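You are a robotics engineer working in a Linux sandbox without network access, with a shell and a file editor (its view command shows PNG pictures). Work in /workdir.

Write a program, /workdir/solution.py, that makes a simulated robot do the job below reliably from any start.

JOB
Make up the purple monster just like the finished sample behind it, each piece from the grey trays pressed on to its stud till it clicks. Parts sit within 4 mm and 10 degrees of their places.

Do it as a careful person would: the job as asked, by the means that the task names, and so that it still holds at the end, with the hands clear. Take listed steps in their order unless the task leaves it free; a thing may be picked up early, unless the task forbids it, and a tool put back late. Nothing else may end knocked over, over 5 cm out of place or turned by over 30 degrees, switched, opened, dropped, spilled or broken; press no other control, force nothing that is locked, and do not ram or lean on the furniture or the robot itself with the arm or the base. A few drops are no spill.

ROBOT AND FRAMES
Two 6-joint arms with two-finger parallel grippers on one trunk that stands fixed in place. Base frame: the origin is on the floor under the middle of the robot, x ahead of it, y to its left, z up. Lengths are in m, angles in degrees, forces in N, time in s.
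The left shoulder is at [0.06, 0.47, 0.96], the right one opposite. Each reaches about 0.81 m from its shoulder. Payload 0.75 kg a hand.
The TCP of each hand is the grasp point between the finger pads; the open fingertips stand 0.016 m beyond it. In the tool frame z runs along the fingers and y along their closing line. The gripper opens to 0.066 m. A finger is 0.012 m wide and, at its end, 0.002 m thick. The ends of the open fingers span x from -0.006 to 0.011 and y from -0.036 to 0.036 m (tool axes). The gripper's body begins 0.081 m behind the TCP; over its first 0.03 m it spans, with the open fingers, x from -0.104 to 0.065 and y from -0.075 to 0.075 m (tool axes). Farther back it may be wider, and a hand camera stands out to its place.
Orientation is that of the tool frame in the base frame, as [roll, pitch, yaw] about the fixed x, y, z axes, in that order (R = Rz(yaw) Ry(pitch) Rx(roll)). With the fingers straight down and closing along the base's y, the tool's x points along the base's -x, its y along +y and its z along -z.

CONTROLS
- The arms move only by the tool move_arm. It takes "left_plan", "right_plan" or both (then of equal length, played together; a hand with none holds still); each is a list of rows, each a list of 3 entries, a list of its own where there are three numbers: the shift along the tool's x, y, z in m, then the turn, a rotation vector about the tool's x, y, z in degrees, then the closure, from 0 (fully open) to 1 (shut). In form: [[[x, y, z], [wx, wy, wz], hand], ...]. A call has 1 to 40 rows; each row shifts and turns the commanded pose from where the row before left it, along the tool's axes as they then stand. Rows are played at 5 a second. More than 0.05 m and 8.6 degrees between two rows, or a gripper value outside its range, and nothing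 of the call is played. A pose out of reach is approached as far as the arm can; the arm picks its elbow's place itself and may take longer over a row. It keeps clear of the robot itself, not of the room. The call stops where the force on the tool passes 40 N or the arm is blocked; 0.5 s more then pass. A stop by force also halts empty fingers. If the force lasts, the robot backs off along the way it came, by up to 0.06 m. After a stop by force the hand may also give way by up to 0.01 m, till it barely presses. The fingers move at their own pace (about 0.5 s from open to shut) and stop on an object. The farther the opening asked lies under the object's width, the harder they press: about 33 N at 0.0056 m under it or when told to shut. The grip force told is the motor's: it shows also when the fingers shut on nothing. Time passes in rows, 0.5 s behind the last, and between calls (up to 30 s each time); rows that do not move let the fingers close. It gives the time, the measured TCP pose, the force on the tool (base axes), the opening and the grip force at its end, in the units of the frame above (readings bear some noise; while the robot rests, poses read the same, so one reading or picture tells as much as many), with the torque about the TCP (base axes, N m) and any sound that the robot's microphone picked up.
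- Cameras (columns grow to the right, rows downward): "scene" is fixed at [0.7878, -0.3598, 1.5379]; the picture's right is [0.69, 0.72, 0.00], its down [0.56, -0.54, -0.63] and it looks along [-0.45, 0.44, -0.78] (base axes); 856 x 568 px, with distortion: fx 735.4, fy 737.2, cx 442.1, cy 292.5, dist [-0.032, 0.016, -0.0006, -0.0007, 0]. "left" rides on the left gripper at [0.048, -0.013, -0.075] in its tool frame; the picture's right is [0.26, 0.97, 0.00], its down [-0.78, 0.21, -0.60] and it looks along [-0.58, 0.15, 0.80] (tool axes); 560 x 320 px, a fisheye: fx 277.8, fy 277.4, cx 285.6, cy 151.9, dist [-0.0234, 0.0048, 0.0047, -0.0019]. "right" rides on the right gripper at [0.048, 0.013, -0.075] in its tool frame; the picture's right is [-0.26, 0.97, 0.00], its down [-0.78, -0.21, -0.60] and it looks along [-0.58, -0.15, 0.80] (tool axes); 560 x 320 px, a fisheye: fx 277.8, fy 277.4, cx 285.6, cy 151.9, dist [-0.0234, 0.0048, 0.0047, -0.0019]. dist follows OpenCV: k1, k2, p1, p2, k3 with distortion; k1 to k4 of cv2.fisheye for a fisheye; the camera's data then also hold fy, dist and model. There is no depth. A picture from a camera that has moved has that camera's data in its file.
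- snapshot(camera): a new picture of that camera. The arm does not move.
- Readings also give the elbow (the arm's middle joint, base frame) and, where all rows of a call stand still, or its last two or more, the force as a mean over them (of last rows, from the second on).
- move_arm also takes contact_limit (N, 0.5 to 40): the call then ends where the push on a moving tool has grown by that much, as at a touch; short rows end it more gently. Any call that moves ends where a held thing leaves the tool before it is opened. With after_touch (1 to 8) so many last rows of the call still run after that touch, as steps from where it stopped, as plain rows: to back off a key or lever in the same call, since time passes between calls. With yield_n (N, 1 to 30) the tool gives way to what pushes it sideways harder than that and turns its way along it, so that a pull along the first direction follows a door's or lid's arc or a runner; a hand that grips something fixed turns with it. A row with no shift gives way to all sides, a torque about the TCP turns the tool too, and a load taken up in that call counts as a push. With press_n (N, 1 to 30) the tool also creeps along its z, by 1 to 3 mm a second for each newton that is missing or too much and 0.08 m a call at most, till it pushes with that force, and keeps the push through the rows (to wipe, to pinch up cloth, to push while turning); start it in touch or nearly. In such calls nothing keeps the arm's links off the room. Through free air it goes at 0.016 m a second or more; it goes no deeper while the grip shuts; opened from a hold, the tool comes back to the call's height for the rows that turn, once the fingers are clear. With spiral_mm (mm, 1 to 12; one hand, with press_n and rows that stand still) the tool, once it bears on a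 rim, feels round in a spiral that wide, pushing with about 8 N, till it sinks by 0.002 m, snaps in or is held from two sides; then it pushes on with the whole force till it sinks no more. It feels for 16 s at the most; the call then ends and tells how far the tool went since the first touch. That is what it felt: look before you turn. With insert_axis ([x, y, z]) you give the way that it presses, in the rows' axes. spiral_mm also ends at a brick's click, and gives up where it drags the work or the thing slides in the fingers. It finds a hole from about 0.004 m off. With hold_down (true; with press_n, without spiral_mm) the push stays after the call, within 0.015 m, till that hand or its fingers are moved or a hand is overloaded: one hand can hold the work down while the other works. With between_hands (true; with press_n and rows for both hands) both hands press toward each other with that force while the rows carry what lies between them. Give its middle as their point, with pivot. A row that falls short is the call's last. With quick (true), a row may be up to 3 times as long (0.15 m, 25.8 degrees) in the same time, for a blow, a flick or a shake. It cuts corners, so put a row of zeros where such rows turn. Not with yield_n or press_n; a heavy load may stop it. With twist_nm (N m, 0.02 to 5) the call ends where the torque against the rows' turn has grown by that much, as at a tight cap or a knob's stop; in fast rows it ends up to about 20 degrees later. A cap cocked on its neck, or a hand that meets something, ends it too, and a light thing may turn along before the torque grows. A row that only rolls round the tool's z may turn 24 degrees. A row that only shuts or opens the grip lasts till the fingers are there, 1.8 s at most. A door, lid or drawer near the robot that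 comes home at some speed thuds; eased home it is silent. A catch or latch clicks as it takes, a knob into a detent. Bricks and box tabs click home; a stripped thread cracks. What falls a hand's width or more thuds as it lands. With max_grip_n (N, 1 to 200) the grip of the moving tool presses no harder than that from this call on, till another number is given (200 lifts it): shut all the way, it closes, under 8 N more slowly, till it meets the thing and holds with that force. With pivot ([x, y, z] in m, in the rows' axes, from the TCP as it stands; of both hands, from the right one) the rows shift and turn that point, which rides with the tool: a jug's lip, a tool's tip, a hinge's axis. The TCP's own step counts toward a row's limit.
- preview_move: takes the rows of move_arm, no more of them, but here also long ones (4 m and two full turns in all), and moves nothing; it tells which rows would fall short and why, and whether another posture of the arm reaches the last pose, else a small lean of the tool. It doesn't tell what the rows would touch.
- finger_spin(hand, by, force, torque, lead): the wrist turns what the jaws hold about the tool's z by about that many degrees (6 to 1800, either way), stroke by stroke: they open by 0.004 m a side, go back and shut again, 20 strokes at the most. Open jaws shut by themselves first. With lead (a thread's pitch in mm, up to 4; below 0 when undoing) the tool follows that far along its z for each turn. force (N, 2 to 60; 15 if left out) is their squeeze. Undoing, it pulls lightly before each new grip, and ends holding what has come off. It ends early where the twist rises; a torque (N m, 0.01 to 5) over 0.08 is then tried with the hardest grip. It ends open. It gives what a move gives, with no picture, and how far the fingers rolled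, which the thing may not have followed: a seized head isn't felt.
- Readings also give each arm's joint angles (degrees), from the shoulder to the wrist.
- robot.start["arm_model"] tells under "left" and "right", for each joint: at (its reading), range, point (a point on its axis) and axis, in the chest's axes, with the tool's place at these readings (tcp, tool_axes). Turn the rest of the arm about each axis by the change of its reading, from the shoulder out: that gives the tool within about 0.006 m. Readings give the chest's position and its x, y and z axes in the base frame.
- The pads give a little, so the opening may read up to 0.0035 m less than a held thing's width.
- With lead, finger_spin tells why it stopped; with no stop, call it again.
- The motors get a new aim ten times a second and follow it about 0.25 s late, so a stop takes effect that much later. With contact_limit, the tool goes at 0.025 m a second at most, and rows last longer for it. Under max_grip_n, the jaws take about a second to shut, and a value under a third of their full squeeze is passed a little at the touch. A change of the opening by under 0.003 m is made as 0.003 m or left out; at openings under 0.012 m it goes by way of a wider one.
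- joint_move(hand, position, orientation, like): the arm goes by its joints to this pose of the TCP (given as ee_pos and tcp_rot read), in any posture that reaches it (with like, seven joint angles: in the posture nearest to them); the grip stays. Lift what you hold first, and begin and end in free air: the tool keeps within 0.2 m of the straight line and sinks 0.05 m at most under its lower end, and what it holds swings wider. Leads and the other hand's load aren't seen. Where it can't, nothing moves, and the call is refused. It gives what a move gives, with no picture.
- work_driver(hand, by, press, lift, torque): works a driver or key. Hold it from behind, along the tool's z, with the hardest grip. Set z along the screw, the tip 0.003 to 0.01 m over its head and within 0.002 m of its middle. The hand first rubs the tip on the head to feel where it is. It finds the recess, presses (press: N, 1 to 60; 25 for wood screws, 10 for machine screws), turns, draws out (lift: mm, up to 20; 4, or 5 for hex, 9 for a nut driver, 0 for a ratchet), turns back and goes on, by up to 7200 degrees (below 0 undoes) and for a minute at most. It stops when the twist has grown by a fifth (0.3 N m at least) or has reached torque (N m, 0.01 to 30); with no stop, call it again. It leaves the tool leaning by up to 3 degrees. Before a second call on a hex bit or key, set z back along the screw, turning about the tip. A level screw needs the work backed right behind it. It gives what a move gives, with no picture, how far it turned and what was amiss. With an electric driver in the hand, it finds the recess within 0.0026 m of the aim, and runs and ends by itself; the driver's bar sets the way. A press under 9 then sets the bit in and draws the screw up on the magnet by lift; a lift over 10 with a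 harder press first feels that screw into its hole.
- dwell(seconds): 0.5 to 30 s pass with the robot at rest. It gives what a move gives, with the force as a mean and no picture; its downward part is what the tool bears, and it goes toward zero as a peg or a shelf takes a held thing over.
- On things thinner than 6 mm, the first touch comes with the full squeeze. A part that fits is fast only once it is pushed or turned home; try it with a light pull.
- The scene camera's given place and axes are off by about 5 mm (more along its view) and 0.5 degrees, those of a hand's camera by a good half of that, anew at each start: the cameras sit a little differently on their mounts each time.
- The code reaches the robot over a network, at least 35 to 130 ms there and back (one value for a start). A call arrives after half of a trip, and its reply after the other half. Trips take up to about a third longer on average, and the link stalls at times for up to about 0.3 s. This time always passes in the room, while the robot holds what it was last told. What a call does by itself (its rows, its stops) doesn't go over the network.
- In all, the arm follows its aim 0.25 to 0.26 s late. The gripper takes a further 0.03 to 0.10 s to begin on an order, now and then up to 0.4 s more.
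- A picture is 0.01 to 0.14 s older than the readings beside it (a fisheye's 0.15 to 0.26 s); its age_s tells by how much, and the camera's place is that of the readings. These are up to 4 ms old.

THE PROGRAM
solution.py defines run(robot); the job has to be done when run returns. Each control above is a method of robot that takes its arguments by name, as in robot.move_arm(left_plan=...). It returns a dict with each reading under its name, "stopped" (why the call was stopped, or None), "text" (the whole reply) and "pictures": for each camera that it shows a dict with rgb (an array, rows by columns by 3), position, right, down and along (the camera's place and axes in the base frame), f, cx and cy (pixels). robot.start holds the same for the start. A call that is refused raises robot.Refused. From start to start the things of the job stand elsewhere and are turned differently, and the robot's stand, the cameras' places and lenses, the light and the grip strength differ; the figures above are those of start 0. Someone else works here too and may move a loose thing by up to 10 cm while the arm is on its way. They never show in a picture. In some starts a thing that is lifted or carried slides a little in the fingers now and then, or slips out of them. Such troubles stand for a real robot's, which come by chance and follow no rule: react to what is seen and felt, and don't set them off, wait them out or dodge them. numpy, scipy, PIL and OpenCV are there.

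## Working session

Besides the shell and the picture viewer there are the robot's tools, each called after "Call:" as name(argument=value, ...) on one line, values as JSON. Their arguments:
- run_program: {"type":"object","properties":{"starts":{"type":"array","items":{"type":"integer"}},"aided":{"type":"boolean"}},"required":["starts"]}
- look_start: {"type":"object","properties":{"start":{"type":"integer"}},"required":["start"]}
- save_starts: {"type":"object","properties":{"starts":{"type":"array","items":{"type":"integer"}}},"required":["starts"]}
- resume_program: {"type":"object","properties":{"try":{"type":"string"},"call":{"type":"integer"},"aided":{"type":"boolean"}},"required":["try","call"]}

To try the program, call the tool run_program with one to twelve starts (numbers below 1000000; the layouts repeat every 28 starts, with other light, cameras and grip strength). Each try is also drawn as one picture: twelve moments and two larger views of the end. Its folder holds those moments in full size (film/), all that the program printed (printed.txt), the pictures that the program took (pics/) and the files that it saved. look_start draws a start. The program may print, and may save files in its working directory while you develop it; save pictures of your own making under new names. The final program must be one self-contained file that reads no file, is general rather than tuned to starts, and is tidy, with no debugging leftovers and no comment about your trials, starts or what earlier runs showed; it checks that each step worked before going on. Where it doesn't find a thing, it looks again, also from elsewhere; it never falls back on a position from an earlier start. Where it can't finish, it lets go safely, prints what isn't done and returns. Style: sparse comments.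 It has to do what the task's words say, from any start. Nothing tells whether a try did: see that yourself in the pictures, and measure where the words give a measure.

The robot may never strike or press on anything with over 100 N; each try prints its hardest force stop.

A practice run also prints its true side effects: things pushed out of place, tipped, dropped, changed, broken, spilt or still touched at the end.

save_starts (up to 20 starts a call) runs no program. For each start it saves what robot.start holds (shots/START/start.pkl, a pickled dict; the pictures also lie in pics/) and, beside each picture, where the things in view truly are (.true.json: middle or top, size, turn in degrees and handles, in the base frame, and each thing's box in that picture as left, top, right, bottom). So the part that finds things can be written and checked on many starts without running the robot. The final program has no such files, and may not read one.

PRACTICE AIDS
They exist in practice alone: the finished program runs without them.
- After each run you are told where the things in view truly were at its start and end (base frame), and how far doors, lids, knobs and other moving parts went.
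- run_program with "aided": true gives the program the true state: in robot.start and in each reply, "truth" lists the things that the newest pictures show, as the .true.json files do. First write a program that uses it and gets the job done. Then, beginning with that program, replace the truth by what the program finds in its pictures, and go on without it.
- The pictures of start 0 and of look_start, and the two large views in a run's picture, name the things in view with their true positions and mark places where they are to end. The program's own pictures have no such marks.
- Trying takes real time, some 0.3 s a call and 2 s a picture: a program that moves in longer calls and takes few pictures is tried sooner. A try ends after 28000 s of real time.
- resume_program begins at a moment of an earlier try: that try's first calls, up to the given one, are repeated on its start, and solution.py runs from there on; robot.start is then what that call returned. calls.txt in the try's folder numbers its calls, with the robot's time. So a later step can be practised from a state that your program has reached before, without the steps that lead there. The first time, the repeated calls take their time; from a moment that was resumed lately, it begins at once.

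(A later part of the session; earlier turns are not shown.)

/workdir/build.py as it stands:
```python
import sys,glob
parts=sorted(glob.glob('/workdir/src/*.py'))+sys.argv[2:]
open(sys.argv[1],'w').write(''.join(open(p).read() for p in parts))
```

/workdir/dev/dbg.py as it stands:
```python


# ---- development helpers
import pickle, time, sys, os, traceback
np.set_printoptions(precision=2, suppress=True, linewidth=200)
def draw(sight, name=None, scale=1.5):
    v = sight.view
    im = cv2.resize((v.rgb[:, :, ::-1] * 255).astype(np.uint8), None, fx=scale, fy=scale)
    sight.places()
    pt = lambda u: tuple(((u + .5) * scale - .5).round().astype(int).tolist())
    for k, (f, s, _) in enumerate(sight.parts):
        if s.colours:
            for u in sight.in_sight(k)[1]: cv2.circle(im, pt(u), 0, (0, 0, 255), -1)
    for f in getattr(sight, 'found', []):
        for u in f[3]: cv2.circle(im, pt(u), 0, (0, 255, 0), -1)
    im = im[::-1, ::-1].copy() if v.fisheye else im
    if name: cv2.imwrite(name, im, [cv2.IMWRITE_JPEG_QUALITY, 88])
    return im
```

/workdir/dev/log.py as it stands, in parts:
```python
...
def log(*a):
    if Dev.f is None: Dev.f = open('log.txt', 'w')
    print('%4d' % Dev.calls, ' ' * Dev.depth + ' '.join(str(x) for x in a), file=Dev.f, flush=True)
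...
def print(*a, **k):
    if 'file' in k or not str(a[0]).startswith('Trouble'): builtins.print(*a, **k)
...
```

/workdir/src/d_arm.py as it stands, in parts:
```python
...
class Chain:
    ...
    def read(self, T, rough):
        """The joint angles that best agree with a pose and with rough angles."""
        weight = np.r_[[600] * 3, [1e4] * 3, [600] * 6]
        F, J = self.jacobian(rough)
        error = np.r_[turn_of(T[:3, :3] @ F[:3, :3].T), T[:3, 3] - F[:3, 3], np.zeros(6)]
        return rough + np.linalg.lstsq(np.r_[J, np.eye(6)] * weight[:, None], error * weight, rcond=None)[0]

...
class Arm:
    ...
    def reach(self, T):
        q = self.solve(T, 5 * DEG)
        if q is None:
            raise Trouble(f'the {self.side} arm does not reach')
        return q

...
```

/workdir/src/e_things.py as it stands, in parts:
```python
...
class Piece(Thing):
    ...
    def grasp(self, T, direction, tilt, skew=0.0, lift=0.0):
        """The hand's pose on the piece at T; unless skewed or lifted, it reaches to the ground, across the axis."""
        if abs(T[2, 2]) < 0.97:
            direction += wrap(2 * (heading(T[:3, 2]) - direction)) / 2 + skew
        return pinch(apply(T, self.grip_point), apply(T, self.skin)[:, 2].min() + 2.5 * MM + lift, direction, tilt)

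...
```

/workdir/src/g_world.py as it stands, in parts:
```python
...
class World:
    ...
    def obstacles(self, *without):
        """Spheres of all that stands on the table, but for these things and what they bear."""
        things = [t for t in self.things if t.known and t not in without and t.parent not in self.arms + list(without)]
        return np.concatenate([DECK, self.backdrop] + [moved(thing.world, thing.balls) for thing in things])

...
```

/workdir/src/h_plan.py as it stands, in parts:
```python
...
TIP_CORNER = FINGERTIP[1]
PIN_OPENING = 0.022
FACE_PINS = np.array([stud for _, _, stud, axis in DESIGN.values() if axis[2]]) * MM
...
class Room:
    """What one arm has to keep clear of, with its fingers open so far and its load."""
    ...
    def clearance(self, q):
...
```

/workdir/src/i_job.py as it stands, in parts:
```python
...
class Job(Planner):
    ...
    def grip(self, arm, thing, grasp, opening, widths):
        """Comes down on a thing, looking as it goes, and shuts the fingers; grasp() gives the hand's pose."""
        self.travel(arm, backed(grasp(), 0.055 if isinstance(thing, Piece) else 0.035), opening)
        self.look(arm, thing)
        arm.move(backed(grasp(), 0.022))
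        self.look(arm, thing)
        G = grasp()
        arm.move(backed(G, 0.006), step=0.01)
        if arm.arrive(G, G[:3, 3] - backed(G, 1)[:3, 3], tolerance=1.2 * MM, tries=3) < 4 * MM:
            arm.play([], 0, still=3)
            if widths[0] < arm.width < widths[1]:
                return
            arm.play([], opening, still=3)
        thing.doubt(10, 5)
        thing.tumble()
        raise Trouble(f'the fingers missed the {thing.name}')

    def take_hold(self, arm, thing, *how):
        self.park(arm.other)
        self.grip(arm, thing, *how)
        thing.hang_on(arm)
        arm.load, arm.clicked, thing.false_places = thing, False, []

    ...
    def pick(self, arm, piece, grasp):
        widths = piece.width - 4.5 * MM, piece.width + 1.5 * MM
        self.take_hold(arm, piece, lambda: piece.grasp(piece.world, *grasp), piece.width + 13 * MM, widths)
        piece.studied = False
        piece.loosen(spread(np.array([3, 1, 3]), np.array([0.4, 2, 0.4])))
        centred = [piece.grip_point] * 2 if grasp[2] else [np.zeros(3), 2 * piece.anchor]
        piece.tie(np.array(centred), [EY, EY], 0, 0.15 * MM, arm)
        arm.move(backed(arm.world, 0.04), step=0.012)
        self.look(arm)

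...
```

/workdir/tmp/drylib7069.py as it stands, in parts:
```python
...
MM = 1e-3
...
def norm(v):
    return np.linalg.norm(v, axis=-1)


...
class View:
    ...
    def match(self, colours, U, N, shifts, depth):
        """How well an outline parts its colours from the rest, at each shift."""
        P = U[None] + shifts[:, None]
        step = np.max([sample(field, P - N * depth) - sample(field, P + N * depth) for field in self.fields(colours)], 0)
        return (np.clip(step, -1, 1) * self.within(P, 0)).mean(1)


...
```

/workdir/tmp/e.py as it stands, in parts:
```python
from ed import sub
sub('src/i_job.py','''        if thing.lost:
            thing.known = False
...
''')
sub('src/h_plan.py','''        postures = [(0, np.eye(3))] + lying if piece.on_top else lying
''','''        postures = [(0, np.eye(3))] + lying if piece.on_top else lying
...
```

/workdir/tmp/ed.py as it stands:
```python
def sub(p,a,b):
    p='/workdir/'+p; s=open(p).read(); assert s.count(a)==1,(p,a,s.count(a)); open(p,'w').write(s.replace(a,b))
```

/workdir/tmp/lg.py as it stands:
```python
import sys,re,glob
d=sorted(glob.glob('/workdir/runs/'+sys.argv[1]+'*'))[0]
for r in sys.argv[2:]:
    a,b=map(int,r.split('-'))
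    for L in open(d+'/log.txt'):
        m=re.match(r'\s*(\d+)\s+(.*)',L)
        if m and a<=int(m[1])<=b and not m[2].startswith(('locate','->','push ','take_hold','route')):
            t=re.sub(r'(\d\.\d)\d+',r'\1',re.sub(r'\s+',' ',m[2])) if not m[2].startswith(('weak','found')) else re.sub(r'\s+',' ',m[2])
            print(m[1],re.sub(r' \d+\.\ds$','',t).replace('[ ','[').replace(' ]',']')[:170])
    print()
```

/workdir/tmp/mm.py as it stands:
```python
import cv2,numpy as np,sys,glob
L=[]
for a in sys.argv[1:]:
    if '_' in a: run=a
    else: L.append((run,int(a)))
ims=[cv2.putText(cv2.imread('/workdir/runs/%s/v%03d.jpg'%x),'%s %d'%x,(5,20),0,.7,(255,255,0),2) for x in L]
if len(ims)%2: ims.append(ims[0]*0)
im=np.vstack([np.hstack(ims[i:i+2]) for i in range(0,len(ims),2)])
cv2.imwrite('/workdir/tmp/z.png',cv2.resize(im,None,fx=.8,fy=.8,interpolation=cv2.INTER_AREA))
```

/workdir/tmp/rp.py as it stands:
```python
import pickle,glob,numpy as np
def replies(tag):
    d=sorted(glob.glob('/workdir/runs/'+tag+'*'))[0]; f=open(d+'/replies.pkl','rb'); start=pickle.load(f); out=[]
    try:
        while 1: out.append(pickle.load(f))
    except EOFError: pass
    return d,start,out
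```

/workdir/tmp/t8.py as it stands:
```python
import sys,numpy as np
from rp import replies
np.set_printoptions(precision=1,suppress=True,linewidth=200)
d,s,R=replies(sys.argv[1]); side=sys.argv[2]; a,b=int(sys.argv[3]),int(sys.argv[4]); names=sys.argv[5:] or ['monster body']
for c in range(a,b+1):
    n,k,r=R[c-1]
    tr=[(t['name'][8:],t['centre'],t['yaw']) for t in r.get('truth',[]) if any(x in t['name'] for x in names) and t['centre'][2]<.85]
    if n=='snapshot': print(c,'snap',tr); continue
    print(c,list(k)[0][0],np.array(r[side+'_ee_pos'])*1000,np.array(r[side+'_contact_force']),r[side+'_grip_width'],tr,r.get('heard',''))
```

```bash
cd /workdir/tmp; python lg.py 027_start41 625-636 | cut -c1-150; python t8.py 027_start41 left 628 638 "small eye" | cut -c1-200; python lg.py 027_start41 658-672 | cut -c1-150; python mm.py 027_start41 160 161 165 166 167 168
```

```text
625 look 158 left <399 210 856 h8 t11> tool 0.3 0.2 body 0.3 0.2
625 advance second small eye False
625 pick left second small eye [-0.9 0 0 0]
627 look 159 left <358 68 834 h-54 t1> tool 0.3 0.0 body 0.2 -0.1
629 weak: second horn 1.00 [0.21]
629 look 160 left <358 69 798 h-53 t0> tool 0.2 0.0 body 0.2 0.1
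633 arrive [-0.8 -0.6 -0.0] 3
636 weak: second horn 1.00 [0.38]; second small eye 0.70 [0.3 0.79]
636 look 161 left <354 71 810 h-54 t1> tool 0.2 0.0 body 0.2 -0.1 held [1.5 0.3 5.9] 27.4 misfit [13.4 118.2 -10.2]
636 in hand [4.6 0.3 25.3] [-0.4 -0. -0.8] w 0.0
636 press_on left second small eye

628 l [364.3  60.9 796.6] [ 1.  -2.6  1.3] 0.033 [('small eye', [0.364, 0.071, 0.765], -87.0), ('small eye', [0.413, 0.205, 0.807], -22.0)] 
629 snap [('small eye', [0.364, 0.071, 0.765], -87.0), ('small eye', [0.413, 0.205, 0.807], -22.0)]
630 l [363.5  61.8 781. ] [-1.   1.9  2.1] 0.033 [('small eye', [0.364, 0.071, 0.765], -87.0), ('small eye', [0.413, 0.205, 0.807], -22.0)] 
631 l [365.2  64.1 771.8] [ 1.9 -1.1  2.2] 0.033 [('small eye', [0.364, 0.071, 0.765], -87.0), ('small eye', [0.413, 0.205, 0.807], -22.0)] 
632 l [365.2  62.1 773.3] [ 1.1 -0.9  2.6] 0.033 [('small eye', [0.364, 0.071, 0.765], -87.0), ('small eye', [0.413, 0.205, 0.807], -22.0)] 
633 l [362.9  61.9 771.1] [-0.7 -0.3  1.2] 0.033 [('small eye', [0.363, 0.07, 0.765], -90.0), ('small eye', [0.413, 0.205, 0.807], -22.0)] 
634 l [362.9  62.1 770.9] [-2.   1.6  0.9] 0.0195 [('small eye', [0.363, 0.069, 0.768], -94.0), ('small eye', [0.413, 0.205, 0.807], -22.0)] 
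635 l [361.1  62.6 808.1] [ 2.9 -2.  -2.5] 0.0195 [('small eye', [0.361, 0.07, 0.805], -94.0), ('small eye', [0.413, 0.205, 0.807], -22.0)] 
636 snap [('small eye', [0.361, 0.07, 0.805], -94.0), ('small eye', [0.413, 0.205, 0.807], -22.0)]
637 l [326.5 179.6 860.1] [ 1.9 -4.6 -1.7] 0.0195 [('small eye', [0.413, 0.205, 0.807], -22.0)] 
638 snap [('small eye', [0.413, 0.205, 0.807], -22.0)]
658 weak: first small eye 0.59 [0. 0.91]
658 look 166 left <328 196 822 h-0 t26> tool 0.2 0.0 body 1.0 0.4 held [-4.8 -0.2 -6.6] 39.2 misfit [2.6 -5.0 11.1]
662 arrive [0.8 -2.1 0.3] 4
663 look 167 left <345 190 822 h0 t12> tool 0.6 0.1 body 0.7 0.0 held [0.1 0. -0.7] 0.8 misfit [-1.5 2.7 10.3]
664 arrive [0.1 -0.3 -0.0] 1
665 look 168 left <343 192 820 h0 t13> tool 0.1 0.0 body 0.2 -0.1 held [0.0 -0.0 -0.3] 0.5 misfit [-0.1 0.6 9.3]
666 pushed [-0.0 0.0 3.3] F [1.2 -2.2 1.8] [1.3 -0.3 1.] 
667 pushed [0.7 -0.8 0.3] F [-0.2 0.6 5.7] [-0.3 -0.7 -0.5] 
668 pushed [0.7 -0.6 0.1] F [1. -0.2 9.2] [1.1 -0.1 -0.4] 
669 pushed [0.3 -0.5 -0.9] F [0.4 0.6 13.] [0. 0.1 0.5] snap
669 withdraw left second small eye
```

View /workdir/tmp/z.png

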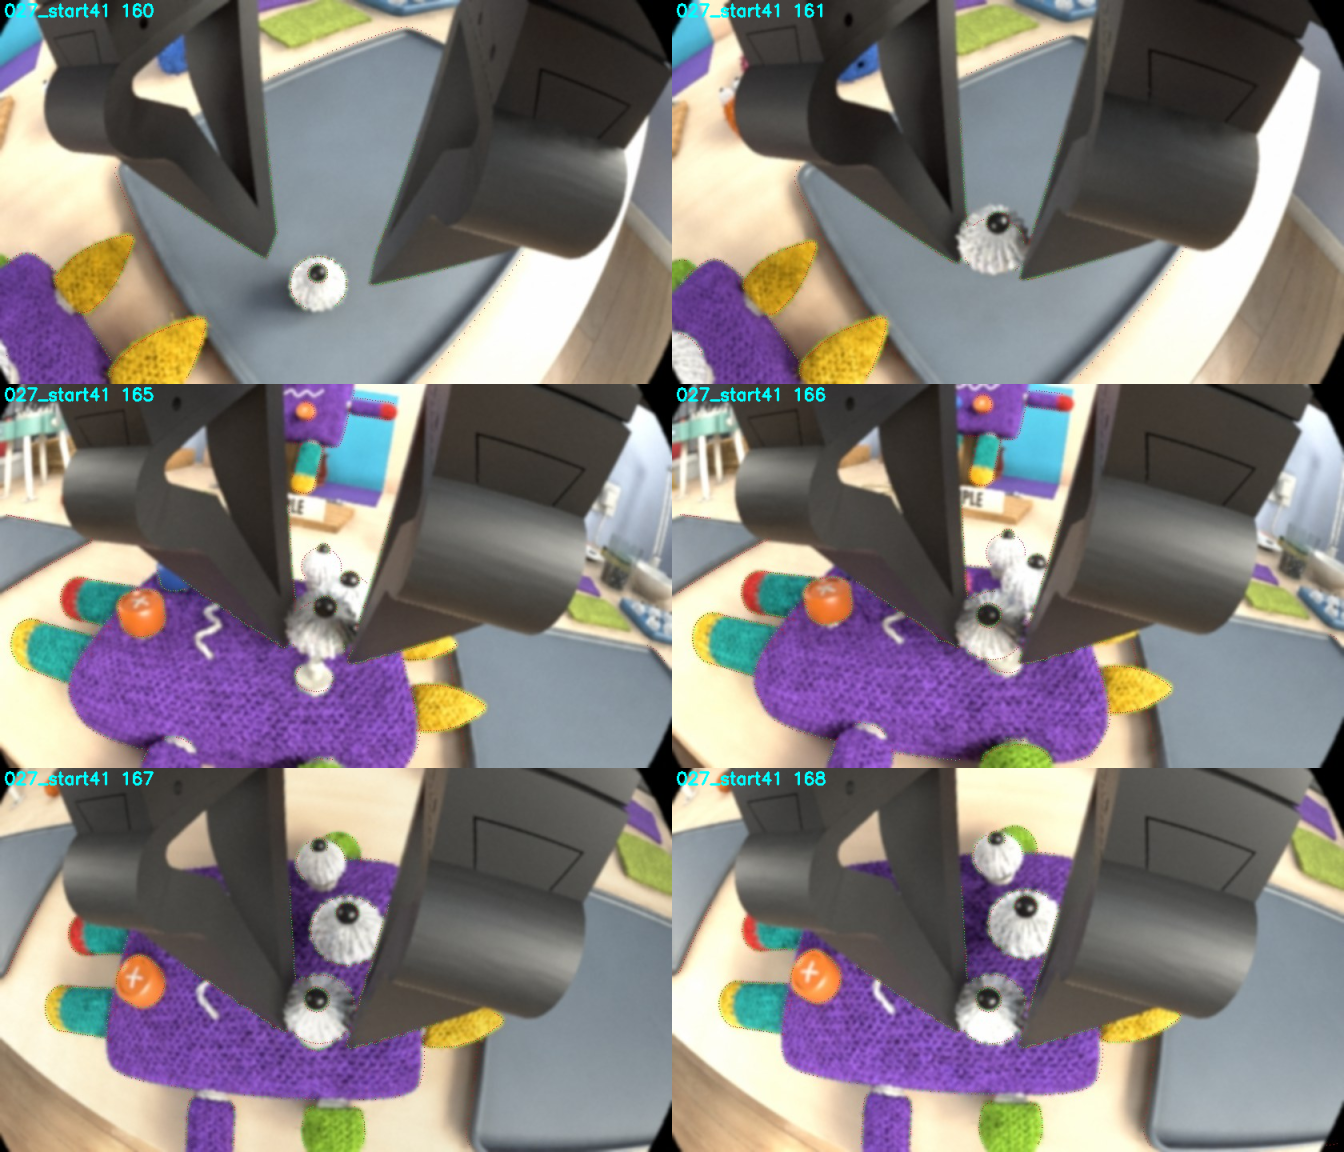

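```bash
cd /workdir/tmp; cat > nudge.py <<'EOF'
import sys,re,glob,numpy as np
from rp import replies
n=0
for d in sorted(sum([glob.glob('/workdir/runs/%s*'%a) for a in sys.argv[1:]],[])):
    _,s,R=replies(d.split('/')[-1]); L=open(d+'/log.txt').read().split('\n')
    for i,l in enumerate(L):
        m=re.match(r'\s*(\d+)\s+take_hold (\w+) (.*?)  ',l)
        if not m or m[3]=='body': continue
        a=[x for x in L[i:i+25] if re.match(r'\s*\d+\s+arrive',x)]
        if not a: continue
        c=int(a[0].split()[0]); k=int(a[0].split()[-1]); r0,r1=R[c-k-2][2],R[c-1][2]
        p=np.array(r1[m[2]+'_ee_pos']); near=lambda r:min(r['truth'],key=lambda t:np.linalg.norm(np.array(t['centre'])-p))
        if not r0.get('truth') or not r1.get('truth'): continue
        t0,t1=near(r0),near(r1); n+=1
        if t0['name']==t1['name'] and (np.abs(np.subtract(t0['centre'],t1['centre'])).max()>.0011 or abs(t0['yaw']-t1['yaw'])>1.5): print(d[-11:],c,m[2],m[3],np.subtract(t1['centre'],t0['centre']).round(3),t1['yaw']-t0['yaw'],k)
print(n)
EOF
python nudge.py 024 027
```

```text
024_start17 576 left blue button [-0.001 -0.001  0.   ] -3.0 3
024_start18 441 left nose [0.003 0.002 0.   ] -3.0 3
024_start20 662 left orange button [0. 0. 0.] -5.0 1
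024_start23 201 left first horn [0.002 0.    0.   ] 10.0 2
024_start23 620 left nose [0.003 0.002 0.   ] 0.0 1
024_start25 948 left orange button [-0.002 -0.001  0.   ] -2.0 2
/024_start5 925 left second small eye [0.002 0.001 0.   ] 1.0 3
027_start30 214 left first horn [ 0.    -0.001  0.   ] -4.0 1
027_start30 290 left second horn [0. 0. 0.] 2.0 1
027_start41 139 left second ear [ 0.    -0.002  0.   ] 1.0 3
027_start41 234 left second horn [0.002 0.    0.   ] -26.0 2
027_start41 514 left orange button [-0.002 -0.001  0.   ] -1.0 3
027_start41 633 left second small eye [-0.001 -0.001  0.   ] -3.0 3
027_start42 350 right second ear [0. 0. 0.] 2.0 2
027_start42 683 left second small eye [0.003 0.001 0.   ] 0.0 3
027_start43 145 left first horn [0. 0. 0.] 16.0 2
027_start48 221 left second horn [0. 0. 0.] -123.0 1
027_start51 151 left first horn [0.001 0.    0.   ] -18.0 1
027_start51 475 left nose [0.002 0.001 0.   ] 2.0 2
027_start51 522 left big eye [0.002 0.    0.   ] 6.0 3
027_start53 180 left first horn [0. 0. 0.] 19.0 1
027_start53 567 left nose [-0.002 -0.001  0.   ] 0.0 1
027_start54 248 left second horn [0.001 0.    0.   ] 33.0 1
027_start55 514 left orange button [0. 0. 0.] 3.0 3
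027_start55 551 left nose [0.002 0.002 0.   ] -1.0 3
473
```

```bash
cd /workdir/tmp; cat > e1.py <<'EOF'
from ed import sub
sub('src/i_job.py','''        widths = piece.width - 4.5 * MM, piece.width + 1.5 * MM
        self.take_hold(arm, piece, lambda: piece.grasp(piece.world, *grasp), piece.width + 13 * MM, widths)
''','''        room = Room(arm, piece.width + 20 * MM, self.obstacles(piece))
        roomy = room.clearance(arm.reach(piece.grasp(piece.world, *grasp))) > 6 * MM
        opening, widths = piece.width + (20 if roomy else 13) * MM, piece.width + np.array([-4.5, 1.5]) * MM
        self.take_hold(arm, piece, lambda: piece.grasp(piece.world, *grasp), opening, widths)
''')
sub('src/i_job.py','tolerance=1.2 * MM, tries=3)','tolerance=1.2 * MM)')
sub('src/h_plan.py','PIN_OPENING = 0.022','PIN_OPENING = 0.025')
EOF
python e1.py; cat ../dev/drop.py; cat ../src/b_vision.py ../src/f_sight.py
```

```text
# drops every piece once on its way, to try the recovery
Dev.dropped = set()
_travel = Job.travel
def truth_of(job, piece, tag):
    r = job.left.robot.snapshot(camera='scene')
    key = piece.name if piece.kind in CUFFS else 'belly button' if piece.kind == 'button' else 'monster ' + piece.kind
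    for t in r.get('truth', []):
        if key in t['name'] and t['centre'][2] < .83: log(tag, t['name'], t['centre'], t['yaw'], t['tilt'])
def travel(self, arm, goal, opening=None):
    piece = arm.load
    if isinstance(piece, Piece) and piece.name not in Dev.dropped and arm.in_step:
        Dev.dropped.add(piece.name)
        path = self.way_to(arm, goal, arm.width)
        arm.follow(path[:max(2, int(len(path) * (.15, .4, .7, 1)[len(Dev.dropped) % 4]))])
        log('DROP', piece.name, show(arm.world))
        arm.play([], arm.width + .008, still=4); arm.play([], 0, still=4)
        truth_of(self, piece, 'FELL')
        raise Trouble('the held thing left the tool')
    return _travel(self, arm, goal, opening)
Job.travel = travel
_pick = Job.pick
def pick(self, arm, piece, grasp):
    if piece.tumbled: log('BELIEF', piece.name, piece.middle / MM, piece.world[:3, 2])
    return _pick(self, arm, piece, grasp)
Job.pick = pick


# ---------------------------------------------------------------- pictures

# hue, hue tolerance, least saturation
HUES = {'purple': (269, 24, .36), 'teal': (177, 18, .45), 'yellow': (45, 11, .52), 'red': (1, 12, .48),
        'green': (83, 20, .45), 'pink': (335, 14, .40), 'blue': (221, 12, .48), 'orange': (20, 10, .55)}
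SEEN = 0.42
NEARBY = np.mgrid[-2:3, -2:3].T
CHROMA = np.array([[1, -1, 0], [.577, .577, -1.155], [.2, .2, .2]], np.float32)


def sample(image, U):
    U = U.astype(np.float32)
    return cv2.remap(image, U[..., 0], U[..., 1], cv2.INTER_LINEAR, borderMode=cv2.BORDER_REPLICATE)


def told_pose(picture):
    axes = np.c_[picture['right'], picture['down'], picture['along']]
    return pose(Rotation.from_matrix(axes).as_matrix(), picture['position'])


class View:
    """One picture with its lens; points are in the camera's frame."""

    def __init__(self, picture):
        self.fisheye = picture.get('model') == 'fisheye'
        self.focus = np.array([picture['f'], picture.get('fy', picture['f'])])
        self.middle = np.array([picture['cx'], picture['cy']])
        self.dist = np.array(picture.get('dist', np.zeros(5)), float)
        self.rgb = cv2.GaussianBlur(picture['rgb'].astype(np.float32) / 255, (0, 0), 0.6)
        self.hsv = cv2.split(cv2.cvtColor(self.rgb, cv2.COLOR_RGB2HSV))
        self.size = np.array(self.rgb.shape[1::-1])
        self.masks = {}

    def swell(self, angle):
        return 1 + sum(k * angle ** (2 * i + 2) for i, k in enumerate(self.dist[:4]))

    def project(self, Y):
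        if self.fisheye:
            r = norm(Y[..., :2]) + 1e-12
            angle = np.minimum(np.arctan2(r, Y[..., 2]), 1.35)
            return self.middle + self.focus * Y[..., :2] * (angle * self.swell(angle) / r)[..., None]
        x = Y[..., :2] / np.maximum(Y[..., 2:], 1e-3)
        r2 = np.minimum((x * x).sum(-1), 1)[..., None]
        skew = self.dist[[3, 2]]
        x = x * (1 + self.dist[0] * r2 + self.dist[1] * r2 ** 2 + 2 * (x @ skew)[..., None]) + r2 * skew
        return self.middle + self.focus * x

    def rays(self, U):
        x = (np.atleast_2d(U) - self.middle) / self.focus
        if self.fisheye:
            angle = r = norm(x) + 1e-12
            for _ in range(5):
                angle = r / self.swell(angle)
            return np.c_[x * (np.sin(angle) / r)[:, None], np.cos(angle)]
        return unit(np.c_[cv2.undistortPoints(x[:, None], np.eye(3), self.dist)[:, 0], np.ones(len(x))])

    def within(self, U, border=5):
        return ((U > border) & (U < self.size - 1 - border)).all(-1)

    def mask(self, *colours):
        """Where the colours are; for white, pale and black a measure in which a step of 1 is a clear edge."""
        if colours not in self.masks:
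            hue, saturation, value = self.hsv
            if len(colours) > 1:
                m = np.max([self.mask(c) for c in colours], 0)
            elif colours[0] == 'not purple':
                m = 1 - self.mask('purple')
            elif colours[0] == 'dark':
                m = (value < 0.5) & (saturation < 0.35)
            elif colours[0] == 'white':
                m = np.log(np.maximum(value * (1 - 1.7 * saturation), 0) + 0.12) / 0.45
            elif colours[0] == 'pale':
                red, _, blue = cv2.split(self.rgb + 0.03)
                m = np.where((saturation < 0.3) & (value > 0.2), np.clip(np.log(blue / red), -0.5, 0.1), -0.5) / 0.2
            elif colours[0] == 'black':
                m = -np.log(value + 0.05) / 0.6
            elif colours[0] == 'grey':
                red, _, blue = cv2.split(self.rgb)
                m = (red < 0.7 * np.percentile(red, 88)) & (red < 1.12 * blue) & (saturation < 0.5)
            else:
                middle, tolerance, least = HUES[colours[0]]
                m = (np.abs((hue - middle + 180) % 360 - 180) < tolerance) & (saturation > least) & (value > 0.14)
            self.masks[colours] = m.astype(np.float32)
        return self.masks[colours]

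    def fields(self, colours):
        """The masks that may show an edge of these colours: white in the shade is only paler than the table."""
        return [self.mask(*colours)] + ([self.mask('pale')] if colours == ('white',) else [])

    def outline(self, solid, T):
        """Points of the solid on its outline, their pixels and the outward normals there."""
        Y = apply(T, solid.points)
        flat = Y @ axes_along(unit(apply(T, solid.centre)))
        if flat[:, 2].min() < 0.005:
            return np.zeros((0, 3)), np.zeros((0, 2)), np.zeros((0, 2))
        ring = cv2.convexHull((1000 * flat[:, :2] / flat[:, 2:]).astype(np.float32), returnPoints=False)[:, 0]
        ring = np.r_[ring, ring[0]]
        run = np.r_[0, np.cumsum(norm(np.diff(unit(Y[ring]), axis=0)))]
        count = int(np.clip(run[-1] * self.focus[0] / 2, 12, 240))
        at = np.arange(count) * run[-1] / count
        X = np.stack([np.interp(at, run, solid.points[ring, k]) for k in range(3)], 1)
        U = self.project(apply(T, X))
        N = unit(np.roll(U, -1, 0) - np.roll(U, 1, 0))[:, ::-1] * [1, -1]
        return X, U, N * np.sign(((U - U.mean(0)) * N).sum())

    def strips(self, image, U, N, steps):
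        P = U[:, None] + N[:, None] * steps[:, None]
        along = (N[:, ::-1] * [-1, 1])[:, None]
        return (sample(image, P - along) + sample(image, P) + sample(image, P + along)) / 3

    def edges(self, colours, U, N, reach):
        """Where the colours end along each normal, to a fraction of a pixel, and which of these are clear."""
        steps = np.arange(-reach - 4, reach + 4.1, 0.5)
        total = np.cumsum([self.strips(field, U, N, steps) for field in self.fields(colours)], -1)
        total, j = np.pad(total, ((0, 0), (0, 0), (1, 0))), np.arange(8, len(steps) - 8)
        score = (2 * total[..., j] - total[..., j - 8] - total[..., j + 8]).max(0) / 8
        best = np.argmax(score / np.maximum(score.max(1), 1)[:, None] - 0.15 * (steps[j] / reach) ** 2, 1)
        E = U + N * (steps[j][best] - 0.25)[:, None]
        for _ in range(2):
            c = self.strips(self.rgb, E, N, np.arange(-4, 4.1, 0.5))
            if colours[0] not in ('white', 'black', 'grey', 'dark'):
                c = c @ CHROMA.T
            outer = c[:, -4:].mean(1)
            step = c[:, :4].mean(1) - outer
            share = np.einsum('ijk,ik->ij', c[:, 4:-4] - outer[:, None], step) / (norm(step)[:, None] ** 2 + 1e-9)
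            E = E + N * (np.clip(share, -0.1, 1.1).sum(1) / 2 - 2.25)[:, None]
        return E, (score[np.arange(len(U)), best] > 0.55) & (norm(step) > 0.06) & self.within(E)

    def planes(self, E, N):
        """Normals of the planes through the lens that touch the outline at E."""
        M = unit(np.cross(self.rays(E), self.rays(E + N[:, ::-1] * [-1, 1])))
        return M * np.sign((M * self.rays(E + N)).sum(1))[:, None]

    def match(self, colours, U, N, shifts, depth):
        """How well an outline parts its colours from the rest, at each shift."""
        P = U[None] + shifts[:, None]
        step = np.max([sample(field, P - N * depth) - sample(field, P + N * depth) for field in self.fields(colours)], 0)
        return (np.clip(step, -1, 1) * self.within(P, 0)).mean(1)


# ---------------------------------------------------------------- sight

def square(reach, cell):
    offsets = np.arange(-int(reach / cell), int(reach / cell) + 1) * cell
    return np.stack(np.meshgrid(offsets, offsets, [0]), -1)[:, :, 0]


def stamp(P, half):
    """The filled outline of points, in a square of cells around the origin."""
    outline = cv2.convexHull(((P[:, :2] + half) * 16).astype(np.int32))
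    return cv2.fillConvexPoly(np.zeros((2 * half + 1,) * 2, np.float32), outline, 1, shift=4)


class Sight:
    """Sets the belief by one picture. Parts are (frame, solid, place of the solid in the frame)."""

    def __init__(self, view, camera, parts):
        self.view, self.camera, self.parts = view, camera, parts
        self.belief = camera.belief
        self.support = {}

    def places(self):
        lens = inverse(self.camera.world)
        frames = {frame: lens @ frame.world for frame in {part[0] for part in self.parts}}
        self.placed = [frames[frame] @ place for frame, _, place in self.parts]
        self.centres = np.array([apply(T, part[1].centre) for part, T in zip(self.parts, self.placed)])
        self.radii = np.array([part[1].radius for part in self.parts])
        return self.placed

    def in_sight(self, index):
        """The stretches of a part's outline that the picture should show."""
        (frame, solid, _), T, centre = self.parts[index], self.placed[index], self.centres[index]
        reach = solid.radius / norm(centre) * self.view.focus[0]
        if not solid.faces(-unit(centre) @ T[:3, :3]) or not self.view.within(self.view.project(centre), -reach):
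            return np.zeros((0, 3)), np.zeros((0, 2)), np.zeros((0, 2))
        X, U, N = self.view.outline(solid, T)
        Y = apply(T, X)
        ok = self.view.within(U) & (Y[:, 2] > 0.3 * norm(Y))
        if solid.colours == ('dark',):
            ok &= X[:, 2] > -22 * MM
        gaps = norm(np.cross(unit(centre), self.centres)) - solid.radius * norm(self.centres) / norm(centre)
        for k in np.flatnonzero(gaps < self.radii + 0.005):
            owner, other, _ = self.parts[k]
            if k != index and ok.any() and other.colours != ('grey',):
                back = inverse(self.placed[k])
                soft = other is CUSHION or (owner is frame and other.facing is None)
                blends = other.colours == ('dark',) or other.colours[:1] == solid.colours[:1]
                ok[ok] = ~other.hides(back[:3, 3], apply(back, Y[ok]), -1.5 * MM if soft else 1 * MM, blends)
        return X[ok], U[ok], N[ok]

    def information(self, frame, X, M, noise, N=None, softness=1e3):
        """The information in points X of a frame that lie on the planes M through the lens."""
        lens, lens_moves = self.linear(self.camera)
        T, moves = self.linear(frame)
        X, M = apply(T, X), M @ lens[:3, :3].T
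        scale = self.view.focus[0] / norm(X - lens[:3, 3])
        r = ((X - lens[:3, 3]) * M).sum(1) * scale
        A = np.c_[np.cross(X, M), M] * scale[:, None]
        weight = 1 / (1 + (r / softness) ** 2) / noise ** 2
        if N is not None:
            # An outline may as a whole look a little swollen or shifted.
            weight *= min(1, 60 / len(r))
            A = np.c_[A, 0.6 * noise * N, np.full(len(r), 1.2 * noise)]
        H, g = A.T @ (A * weight[:, None]), A.T @ (weight * r)
        if N is not None:
            K = H[:6, 6:] @ np.linalg.inv(H[6:, 6:] + np.eye(3))
            H, g = H[:6, :6] - K @ H[6:, :6], g[:6] - K @ g[6:]
        J = moves - lens_moves
        return J.T @ H @ J, J.T @ g, r

    def linear(self, frame):
        if frame not in self.linears:
            self.linears[frame] = frame.linear()
        return self.linears[frame]

    def capture(self, thing):
        """Finds a thing near where it should be; returns how well it shows there, or None if it is out of sight."""
        self.places()
        self.linears = {}
        index = [k for k, (frame, solid, _) in enumerate(self.parts) if frame is thing and solid in thing.tokens]
        outlines = [(self.parts[k][1], *self.in_sight(k)) for k in index]
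        count = sum(len(U) for _, _, U, _ in outlines)
        size = outlines[0][0].radius / norm(self.centres[index[0]]) * self.view.focus[0]
        if count < np.clip(0.7 * size, 12, 50):
            return None
        outlines = [outline for outline in outlines if len(outline[1]) >= 6]
        middle = np.concatenate([X for _, X, _, _ in outlines]).mean(0)
        at = self.view.project(apply(self.placed[index[0]], middle))
        (lens, lens_moves), (world, moves) = self.linear(self.camera), self.linear(thing)
        M = self.view.planes(np.array([at, at]), np.eye(2)) @ lens[:3, :3].T
        point = apply(world, middle)
        A = np.c_[np.cross(point, M), M] @ (moves - lens_moves) * self.view.focus[0] / norm(point - lens[:3, 3])
        depth = np.clip(0.15 * size, 2, 10)
        S = A @ self.belief.P @ A.T + (1 + 0.3 * depth) ** 2 * np.eye(2)
        span = np.minimum(3.5 * np.sqrt(np.diag(S)) + 2 * depth, 110)
        shifts = np.stack(np.meshgrid(*[np.linspace(-s, s, 2 * int(min(s, 24)) + 1) for s in span]), -1).reshape(-1, 2)
        few = slice(None, None, 1 + count // 70)
        score = np.mean([self.view.match(solid.colours, U[few], N[few], shifts, min(depth, 2 + len(U) / 12))
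                         for solid, _, U, N in outlines], 0)
        surprise = np.einsum('ij,jk,ik->i', shifts, np.linalg.inv(S), shifts)
        best = np.argmax(score - 0.05 * np.log1p(surprise))
        if score[best] > SEEN and (surprise[best] > 8 or np.trace(S) > 30):
            if surprise[best] > 8:
                thing.doubt(6, 8)

            def measure(_):
                self.linears = {}
                return self.information(thing, np.array([middle, middle]), M, 1 + 0.3 * depth)[:2]

            M = self.view.planes(np.array([at, at]) + shifts[best], np.eye(2))
            self.belief.fit(measure, 2)
        return score[best]

    def refine(self, frames):
        """Fits the outlines of these frames; support then holds for each solid how many points were due and fit."""
        reaches, found = (8, 8, 5, 5, 3, 3), []

        def measure(k):
            if k % 2 == 0:
                self.places()
                found.clear()
                for index, (frame, solid, place) in enumerate(self.parts):
                    if frame in frames and solid.colours:
                        X, U, N = self.in_sight(index)
                        if len(X) >= 4:
                            fuzz = solid.fuzz * self.view.focus[0] / norm(apply(self.placed[index], X)).mean()
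                            noise = max(solid.noise, fuzz)
                            reach = reaches[k] + 2 * (noise - solid.noise) if solid.facing is None else min(reaches[k], 4)
                            E, ok = self.view.edges(solid.colours, U, N, reach)
                            found.append((frame, solid, apply(place, X[ok]), E[ok], N[ok], len(X), noise))
            H, g = np.zeros_like(self.belief.P), np.zeros(len(self.belief.P))
            self.support, self.linears = {}, {}
            for frame, solid, X, E, N, due, noise in found:
                self.support[frame, solid] = due, 0
                if len(X) >= max(4, 0.25 * due):
                    dH, dg, r = self.information(frame, X, self.view.planes(E, N), noise, N, noise * reaches[k] / 2)
                    H, g = H + dH, g + dg
                    self.support[frame, solid] = due, (np.abs(r) < 1 + 2 * noise - solid.noise).sum()
            return H, g

        self.belief.fit(measure, len(reaches))
        self.found = found

    def agreement(self, thing):
        """The shares of a thing's main outlines and of its marks that fit, where enough of them was due."""
        shares = []
        for mark in (False, True):
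            counts = [n for (frame, solid), n in self.support.items()
                      if frame is thing and mark == (solid.facing is not None)]
            due, fit = np.sum(counts + [(0, 0)], 0)
            if due >= (40 if isinstance(thing, Body) else 10):
                shares.append(fit / due)
        return shares

    def pixels(self, thing, X):
        """The pixels of a square grid of points, and where nothing else would hide the thing."""
        Y = apply(inverse(self.camera.world), X)
        U = self.view.project(Y)
        plain = self.view.within(U, 2) & (Y[..., 2] > 0.4 * norm(Y))
        coarse, ok = Y[::2, ::2], plain[::2, ::2].copy()
        for (frame, solid, _), T in zip(self.parts, self.places()):
            beneath = solid.colours == ('grey',) and not isinstance(thing, Tray)
            if frame is not thing and solid.facing is None and not beneath and ok.any():
                back = inverse(T)
                ok[ok] = ~solid.hides(back[:3, 3], apply(back, coarse[ok]), 1.5 * MM, solid is not CUSHION)
        return U, plain & np.kron(ok, np.ones((2, 2), bool))[:len(X), :len(X)]

    def locate(self, thing, centre, reach, penalty):
        """Searches a level square for a thing in any of its postures; gives a score and the place of its anchor."""
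        extent = 1.5 * max(norm(solid.centre - thing.anchor) + solid.radius for solid in thing.pattern)
        X = centre + square(reach + extent, thing.cell)
        U, plain = self.pixels(thing, X)
        toward = unit(self.camera.world[:3, 3] - centre)
        half = int(extent / thing.cell)
        maps = {}
        for colours in {solid.colours for solid in thing.pattern}:
            layers = [sample(field, U) for field in self.view.fields(colours)]
            if colours[0] in ('white', 'black'):
                box = np.ones((int((0.04 if colours[0] == 'white' else 0.014) / thing.cell),) * 2, np.uint8)
                layers = [np.minimum(cv2.morphologyEx(layer, cv2.MORPH_TOPHAT, box), 1.2) for layer in layers]
            maps[colours] = np.where(plain, np.max(layers, 0), 0.3).astype(np.float32)
        barred = 9.0 * (np.abs(X - centre).max(-1) > reach) + penalty(X)
        best = -np.inf, None, None
        for R in thing.postures:
            score, kernels = -barred, {}
            seen = [solid for solid in thing.pattern if solid.faces(toward @ R)]
            marks = sum(solid.facing is not None for solid in seen)
            for solid in seen:
                P = (solid.points - thing.anchor) @ R.T
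                inner = stamp((P - toward * P[:, 2:] / max(toward[2], 0.3)) / thing.cell, half)
                band = 2 * int(np.clip(0.25 * np.sqrt(inner.sum() / np.pi), 2, 4)) + 1
                outer = cv2.dilate(inner, cv2.getStructuringElement(cv2.MORPH_ELLIPSE, (band, band))) - inner
                weight = 1 / (len(seen) - marks) if solid.facing is None else thing.mark_weight / marks
                kernel = weight * (inner / max(inner.sum(), 1) - outer / max(outer.sum(), 1))
                kernels[solid.colours] = kernels.get(solid.colours, 0) + kernel
                score = score - 0.15 * weight * (solid.facing is not None)
            for colours, kernel in kernels.items():
                score = score + cv2.filter2D(maps[colours], -1, kernel.astype(np.float32))
            if score.max() > best[0]:
                best = score.max(), R, X.reshape(-1, 3)[score.argmax()]
        return best

    def compare(self, piece):
        """For each posture of a piece, the area (mm2) by which the picture shows its colour and its pupil there."""
        cell, sight_line = 0.5 * MM, piece.middle - self.camera.world[:3, 3]
        A, half = axes_along(unit(sight_line)), int(piece.solids[0].radius / cell) + 6
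        grid = square((half + 6) * cell, cell)
        U, plain = self.pixels(piece, piece.middle + grid @ A.T)
        inner, outer = plain & (norm(grid) < 0.35 * piece.width), plain & (norm(grid) > 0.7 * piece.width)
        if min(inner.sum(), outer.sum()) < 100:
            return np.zeros(len(piece.postures))
        layer = max((sample(field, U) for field in self.view.fields(piece.colours)),
                    key=lambda layer: np.median(layer[inner]) - np.median(layer[outer]))
        colour, dark = 2 * layer - 1, 0 * layer
        if piece.kind in PUPILS:
            on, off = np.median(layer[inner]), np.median(layer[outer])
            colour = np.clip((layer - (on + off) / 2) / max(on - off, 0.5), -0.5, 0.5)
            dark = cv2.morphologyEx(sample(self.view.mask('black'), U), cv2.MORPH_TOPHAT, np.ones((25, 25), np.uint8))
            dark = np.clip(2.5 * dark - 1.5, -1.5, 1.5)
        scores = []
        for R in piece.postures:
            shapes = [(X - piece.anchor) @ R.T @ A for X in (piece.skin, COLLAR, piece.solids[-1].points)]
            wool, collar, pupil = (stamp(P / (1 + P[:, 2:] / norm(sight_line)) / cell, half) for P in shapes)
            away = R[:, 2] @ A[:, 2]
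            if piece.kind in PUPILS:
                pupil *= 1 - wool * (away > 0.15)
                wool = np.maximum(wool, collar) * (1 - pupil)
            else:
                wool *= 1 - collar * (away > -0.1)
            fit = sum(cv2.matchTemplate(np.float32(field * plain), shape, cv2.TM_CCORR)
                      for field, shape in ((colour, wool), (dark, pupil)))
            scores.append(fit.max() * (cell / MM) ** 2)
        return np.array(scores)
```

```bash
cd /workdir; sed -i "s/^Dev.dropped = set()/Dev.dropped = {n for n in DESIGN if n not in ('first ear', 'nose', 'first small eye')}/; s/(.15, .4, .7, 1)\[len(Dev.dropped) % 4\]/(.1, .3, .6, .8)[int(self.left.time) % 4]/" dev/drop.py; cd tmp; (python dry2.py 0 5 > dA.txt 2>&1 & python dry2.py 1 20 > dB.txt 2>&1; wait); cat dA.txt dB.txt; cd ..; python build.py solution.py dev/dbg.py dev/log.py dev/drop.py
```

```text
0  d4 r5 32s 
5  d6 r4 36s 
1  d6 r3 23s 
20  d4 r4 38s 
```

Call:
run_program(starts=[31,35,40,46], aided=true)

```text
start 31: the program ran to its end; ended at 1785 s after 820 calls; force stops 0; side effects: none; picture: runs/028_start31/film.png
truly, at the start (base frame, m): monster body middle [0.381, 0.173, 0.771], turned 61.0 degrees; monster big eye middle [0.335, -0.155, 0.766], turned -93.0 degrees; monster nose middle [0.337, -0.1, 0.762], turned -93.0 degrees; monster small eye middle [0.262, 0.019, 0.765], turned -93.0 degrees; monster belly button middle [0.26, -0.036, 0.76], turned -93.0 degrees; monster horn middle [0.38, 0.579, 0.765], turned 80.0 degrees; monster ear middle [0.342, 0.015, 0.766], turned -93.0 degrees; monster yellow-handed arm middle [0.286, 0.453, 0.764], turned -96.0 degrees; monster red-footed leg middle [0.304, 0.617, 0.767], turned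 -96.0 degrees; monster small eye middle [0.257, -0.091, 0.765], turned -93.0 degrees; monster belly button middle [0.255, -0.146, 0.76], turned -93.0 degrees; monster horn middle [0.371, 0.484, 0.765], turned 80.0 degrees; monster ear middle [0.34, -0.045, 0.766], turned -93.0 degrees; monster red-handed arm middle [0.296, 0.563, 0.764], turned -96.0 degrees; monster yellow-footed leg middle [0.293, 0.508, 0.767], turned -96.0 degrees; finished sample middle [0.557, 0.208, 0.887], turned -91.0 degrees
truly, at the end (base frame, m): monster body middle [0.323, 0.185, 0.771], turned -109.0 degrees; monster big eye middle [0.362, 0.172, 0.808], turned -61.0 degrees; monster nose middle [0.329, 0.184, 0.804], turned -58.0 degrees; monster small eye middle [0.363, 0.208, 0.807], turned -100.0 degrees; monster belly button middle [0.29, 0.217, 0.801], turned -132.0 degrees; monster horn middle [0.403, 0.132, 0.771], turned 71.0 degrees; monster ear middle [0.335, 0.105, 0.771], turned 161.0 degrees; monster yellow-handed arm middle [0.336, 0.274, 0.771], turned -19.0 degrees; monster red-footed leg middle [0.234, 0.242, 0.771], turned 71.0 degrees; monster small eye middle [0.341, 0.144, 0.807], turned -66.0 degrees; monster belly button middle [0.277, 0.181, 0.801], turned -35.0 degrees; monster horn middle [0.419, 0.18, 0.771], turned -108.0 degrees; monster ear middle [0.465, 0.271, 0.762], turned -94.0 degrees; monster red-handed arm middle [0.28, 0.107, 0.771], turned 161.0 degrees; monster yellow-footed leg middle [0.218, 0.194, 0.771], turned 71.0 degrees; limb tray middle [0.323, 0.53, 0.755], turned -96.0 degrees
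Not done: first ear

start 35: the program ran to its end; ended at 2167 s after 982 calls; force stops 0; side effects: none; picture: runs/028_start35/film.png
truly, at the start (base frame, m): monster body middle [0.552, 0.253, 0.771], turned -21.0 degrees; monster big eye middle [0.527, -0.126, 0.766], turned -90.0 degrees; monster nose middle [0.527, -0.071, 0.762], turned -90.0 degrees; monster small eye middle [0.448, 0.044, 0.765], turned -90.0 degrees; monster belly button middle [0.448, -0.011, 0.76], turned -90.0 degrees; monster horn middle [0.531, 0.616, 0.765], turned 79.0 degrees; monster ear middle [0.528, 0.044, 0.766], turned -90.0 degrees; monster yellow-handed arm middle [0.432, 0.493, 0.764], turned -98.0 degrees; monster red-footed leg middle [0.456, 0.656, 0.767], turned -98.0 degrees; monster small eye middle [0.447, -0.066, 0.765], turned -90.0 degrees; monster belly button middle [0.447, -0.121, 0.76], turned -90.0 degrees; monster horn middle [0.518, 0.522, 0.765], turned 79.0 degrees; monster ear middle [0.527, -0.016, 0.766], turned -90.0 degrees; monster red-handed arm middle [0.447, 0.602, 0.764], turned -98.0 degrees; monster yellow-footed leg middle [0.441, 0.547, 0.767], turned -98.0 degrees; face tray middle [0.487, -0.041, 0.755], turned -90.0 degrees
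truly, at the end (base frame, m): monster body middle [0.438, 0.19, 0.771], turned -121.0 degrees; monster big eye middle [0.473, 0.169, 0.808], turned -81.0 degrees; monster nose middle [0.443, 0.187, 0.804], turned -67.0 degrees; monster small eye middle [0.481, 0.204, 0.807], turned -122.0 degrees; monster belly button middle [0.411, 0.228, 0.801], turned -77.0 degrees; monster horn middle [0.504, 0.122, 0.771], turned 59.0 degrees; monster ear middle [0.432, 0.109, 0.771], turned 149.0 degrees; monster yellow-handed arm middle [0.468, 0.274, 0.771], turned -31.0 degrees; monster red-footed leg middle [0.362, 0.263, 0.771], turned 59.0 degrees; monster small eye middle [0.446, 0.145, 0.807], turned 5.0 degrees; monster belly button middle [0.392, 0.195, 0.801], turned -82.0 degrees; monster horn middle [0.53, 0.165, 0.771], turned -121.0 degrees; monster ear middle [0.464, -0.062, 0.766], turned 21.0 degrees; monster red-handed arm middle [0.379, 0.122, 0.771], turned 149.0 degrees; monster yellow-footed leg middle [0.337, 0.22, 0.771], turned 59.0 degrees; limb tray middle [0.472, 0.569, 0.755], turned -98.0 degrees
truly, parts that move: row counter button slides from 0 (shut) to 4 (open) mm: -0 at the start, -0 to -0 on the way, -0 at the end; ink pad lid turns from 0 (shut) to 178 (open) degrees: -0 at the start, -0 to -0 on the way, -0 at the end
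Not done: first ear

start 40: the program ran to its end; ended at 1968 s after 954 calls; force stops 0; side effects: none; picture: runs/028_start40/film.png
truly, at the start (base frame, m): monster body middle [0.494, 0.3, 0.771], turned -83.0 degrees; monster big eye middle [0.522, -0.126, 0.766], turned -95.0 degrees; monster nose middle [0.527, -0.071, 0.762], turned -95.0 degrees; monster small eye middle [0.458, 0.05, 0.765], turned -95.0 degrees; monster belly button middle [0.453, -0.004, 0.76], turned -95.0 degrees; monster horn middle [0.569, 0.61, 0.765], turned 81.0 degrees; monster ear middle [0.537, 0.043, 0.766], turned -95.0 degrees; monster yellow-handed arm middle [0.476, 0.484, 0.764], turned -95.0 degrees; monster red-footed leg middle [0.493, 0.648, 0.767], turned -95.0 degrees; monster small eye middle [0.448, -0.059, 0.765], turned -95.0 degrees; monster belly button middle [0.443, -0.114, 0.76], turned -95.0 degrees; monster horn middle [0.561, 0.516, 0.765], turned 81.0 degrees; monster ear middle [0.532, -0.017, 0.766], turned -95.0 degrees; monster red-handed arm middle [0.486, 0.594, 0.764], turned -95.0 degrees; monster yellow-footed leg middle [0.483, 0.539, 0.767], turned -95.0 degrees; face tray middle [0.49, -0.038, 0.755], turned -95.0 degrees
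truly, at the end (base frame, m): monster body middle [0.46, 0.198, 0.771], turned 137.0 degrees; monster big eye middle [0.432, 0.168, 0.808], turned -27.0 degrees; monster nose middle [0.456, 0.193, 0.804], turned -61.0 degrees; monster small eye middle [0.415, 0.199, 0.807], turned -98.0 degrees; monster belly button middle [0.503, 0.215, 0.801], turned -74.0 degrees; monster horn middle [0.379, 0.148, 0.771], turned -43.0 degrees; monster ear middle [0.383, 0.221, 0.771], turned 47.0 degrees; monster yellow-handed arm middle [0.535, 0.149, 0.771], turned -133.0 degrees; monster red-footed leg middle [0.549, 0.255, 0.771], turned -43.0 degrees; monster small eye middle [0.465, 0.153, 0.807], turned -53.0 degrees; monster belly button middle [0.475, 0.241, 0.801], turned -73.0 degrees; monster horn middle [0.415, 0.114, 0.771], turned 137.0 degrees; monster ear middle [0.488, 0.122, 0.771], turned -133.0 degrees; monster red-handed arm middle [0.407, 0.27, 0.771], turned 47.0 degrees; monster yellow-footed leg middle [0.512, 0.289, 0.771], turned -43.0 degrees; limb tray middle [0.514, 0.562, 0.755], turned -95.0 degrees
All pieces are on.

start 46: the program ran to its end; ended at 1615 s after 780 calls; force stops 0; side effects: monster right eye is still touched; picture: runs/028_start46/film.png
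truly, at the start (base frame, m): monster body middle [0.339, 0.208, 0.771], turned 147.0 degrees; monster big eye middle [0.375, -0.16, 0.766], turned -95.0 degrees; monster nose middle [0.38, -0.105, 0.762], turned -95.0 degrees; monster small eye middle [0.311, 0.017, 0.765], turned -95.0 degrees; monster belly button middle [0.306, -0.038, 0.76], turned -95.0 degrees; monster horn middle [0.43, 0.583, 0.765], turned 89.0 degrees; monster ear middle [0.39, 0.01, 0.766], turned -95.0 degrees; monster yellow-handed arm middle [0.357, 0.444, 0.764], turned -87.0 degrees; monster red-footed leg middle [0.349, 0.609, 0.767], turned -87.0 degrees; monster small eye middle [0.301, -0.093, 0.765], turned -95.0 degrees; monster belly button middle [0.296, -0.148, 0.76], turned -95.0 degrees; monster horn middle [0.436, 0.488, 0.765], turned 89.0 degrees; monster ear middle [0.385, -0.05, 0.766], turned -95.0 degrees; monster red-handed arm middle [0.35, 0.554, 0.764], turned -87.0 degrees; monster yellow-footed leg middle [0.355, 0.499, 0.767], turned -87.0 degrees; face tray middle [0.343, -0.071, 0.755], turned -95.0 degrees
truly, at the end (base frame, m): monster body middle [0.343, 0.178, 0.771], turned 162.0 degrees; monster big eye middle [0.331, 0.139, 0.808], turned -70.0 degrees; monster nose middle [0.341, 0.172, 0.804], turned -60.0 degrees; monster small eye middle [0.302, 0.16, 0.807], turned -89.0 degrees; monster belly button middle [0.374, 0.212, 0.801], turned -72.0 degrees; monster horn middle [0.339, 0.083, 0.771], turned 162.0 degrees; monster ear middle [0.263, 0.166, 0.771], turned 72.0 degrees; monster yellow-handed arm middle [0.432, 0.166, 0.771], turned -108.0 degrees; monster red-footed leg middle [0.398, 0.268, 0.771], turned -18.0 degrees; monster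 small eye middle [0.286, 0.58, 0.938], turned -39.0 degrees; monster belly button middle [0.338, 0.224, 0.801], turned -54.0 degrees; monster horn middle [0.291, 0.098, 0.771], turned 162.0 degrees; monster ear middle [0.401, 0.122, 0.771], turned 72.0 degrees; monster red-handed arm middle [0.265, 0.22, 0.771], turned 72.0 degrees; monster yellow-footed leg middle [0.351, 0.283, 0.771], turned -18.0 degrees; limb tray middle [0.381, 0.525, 0.755], turned -87.0 degrees
Not done: first small eye
```

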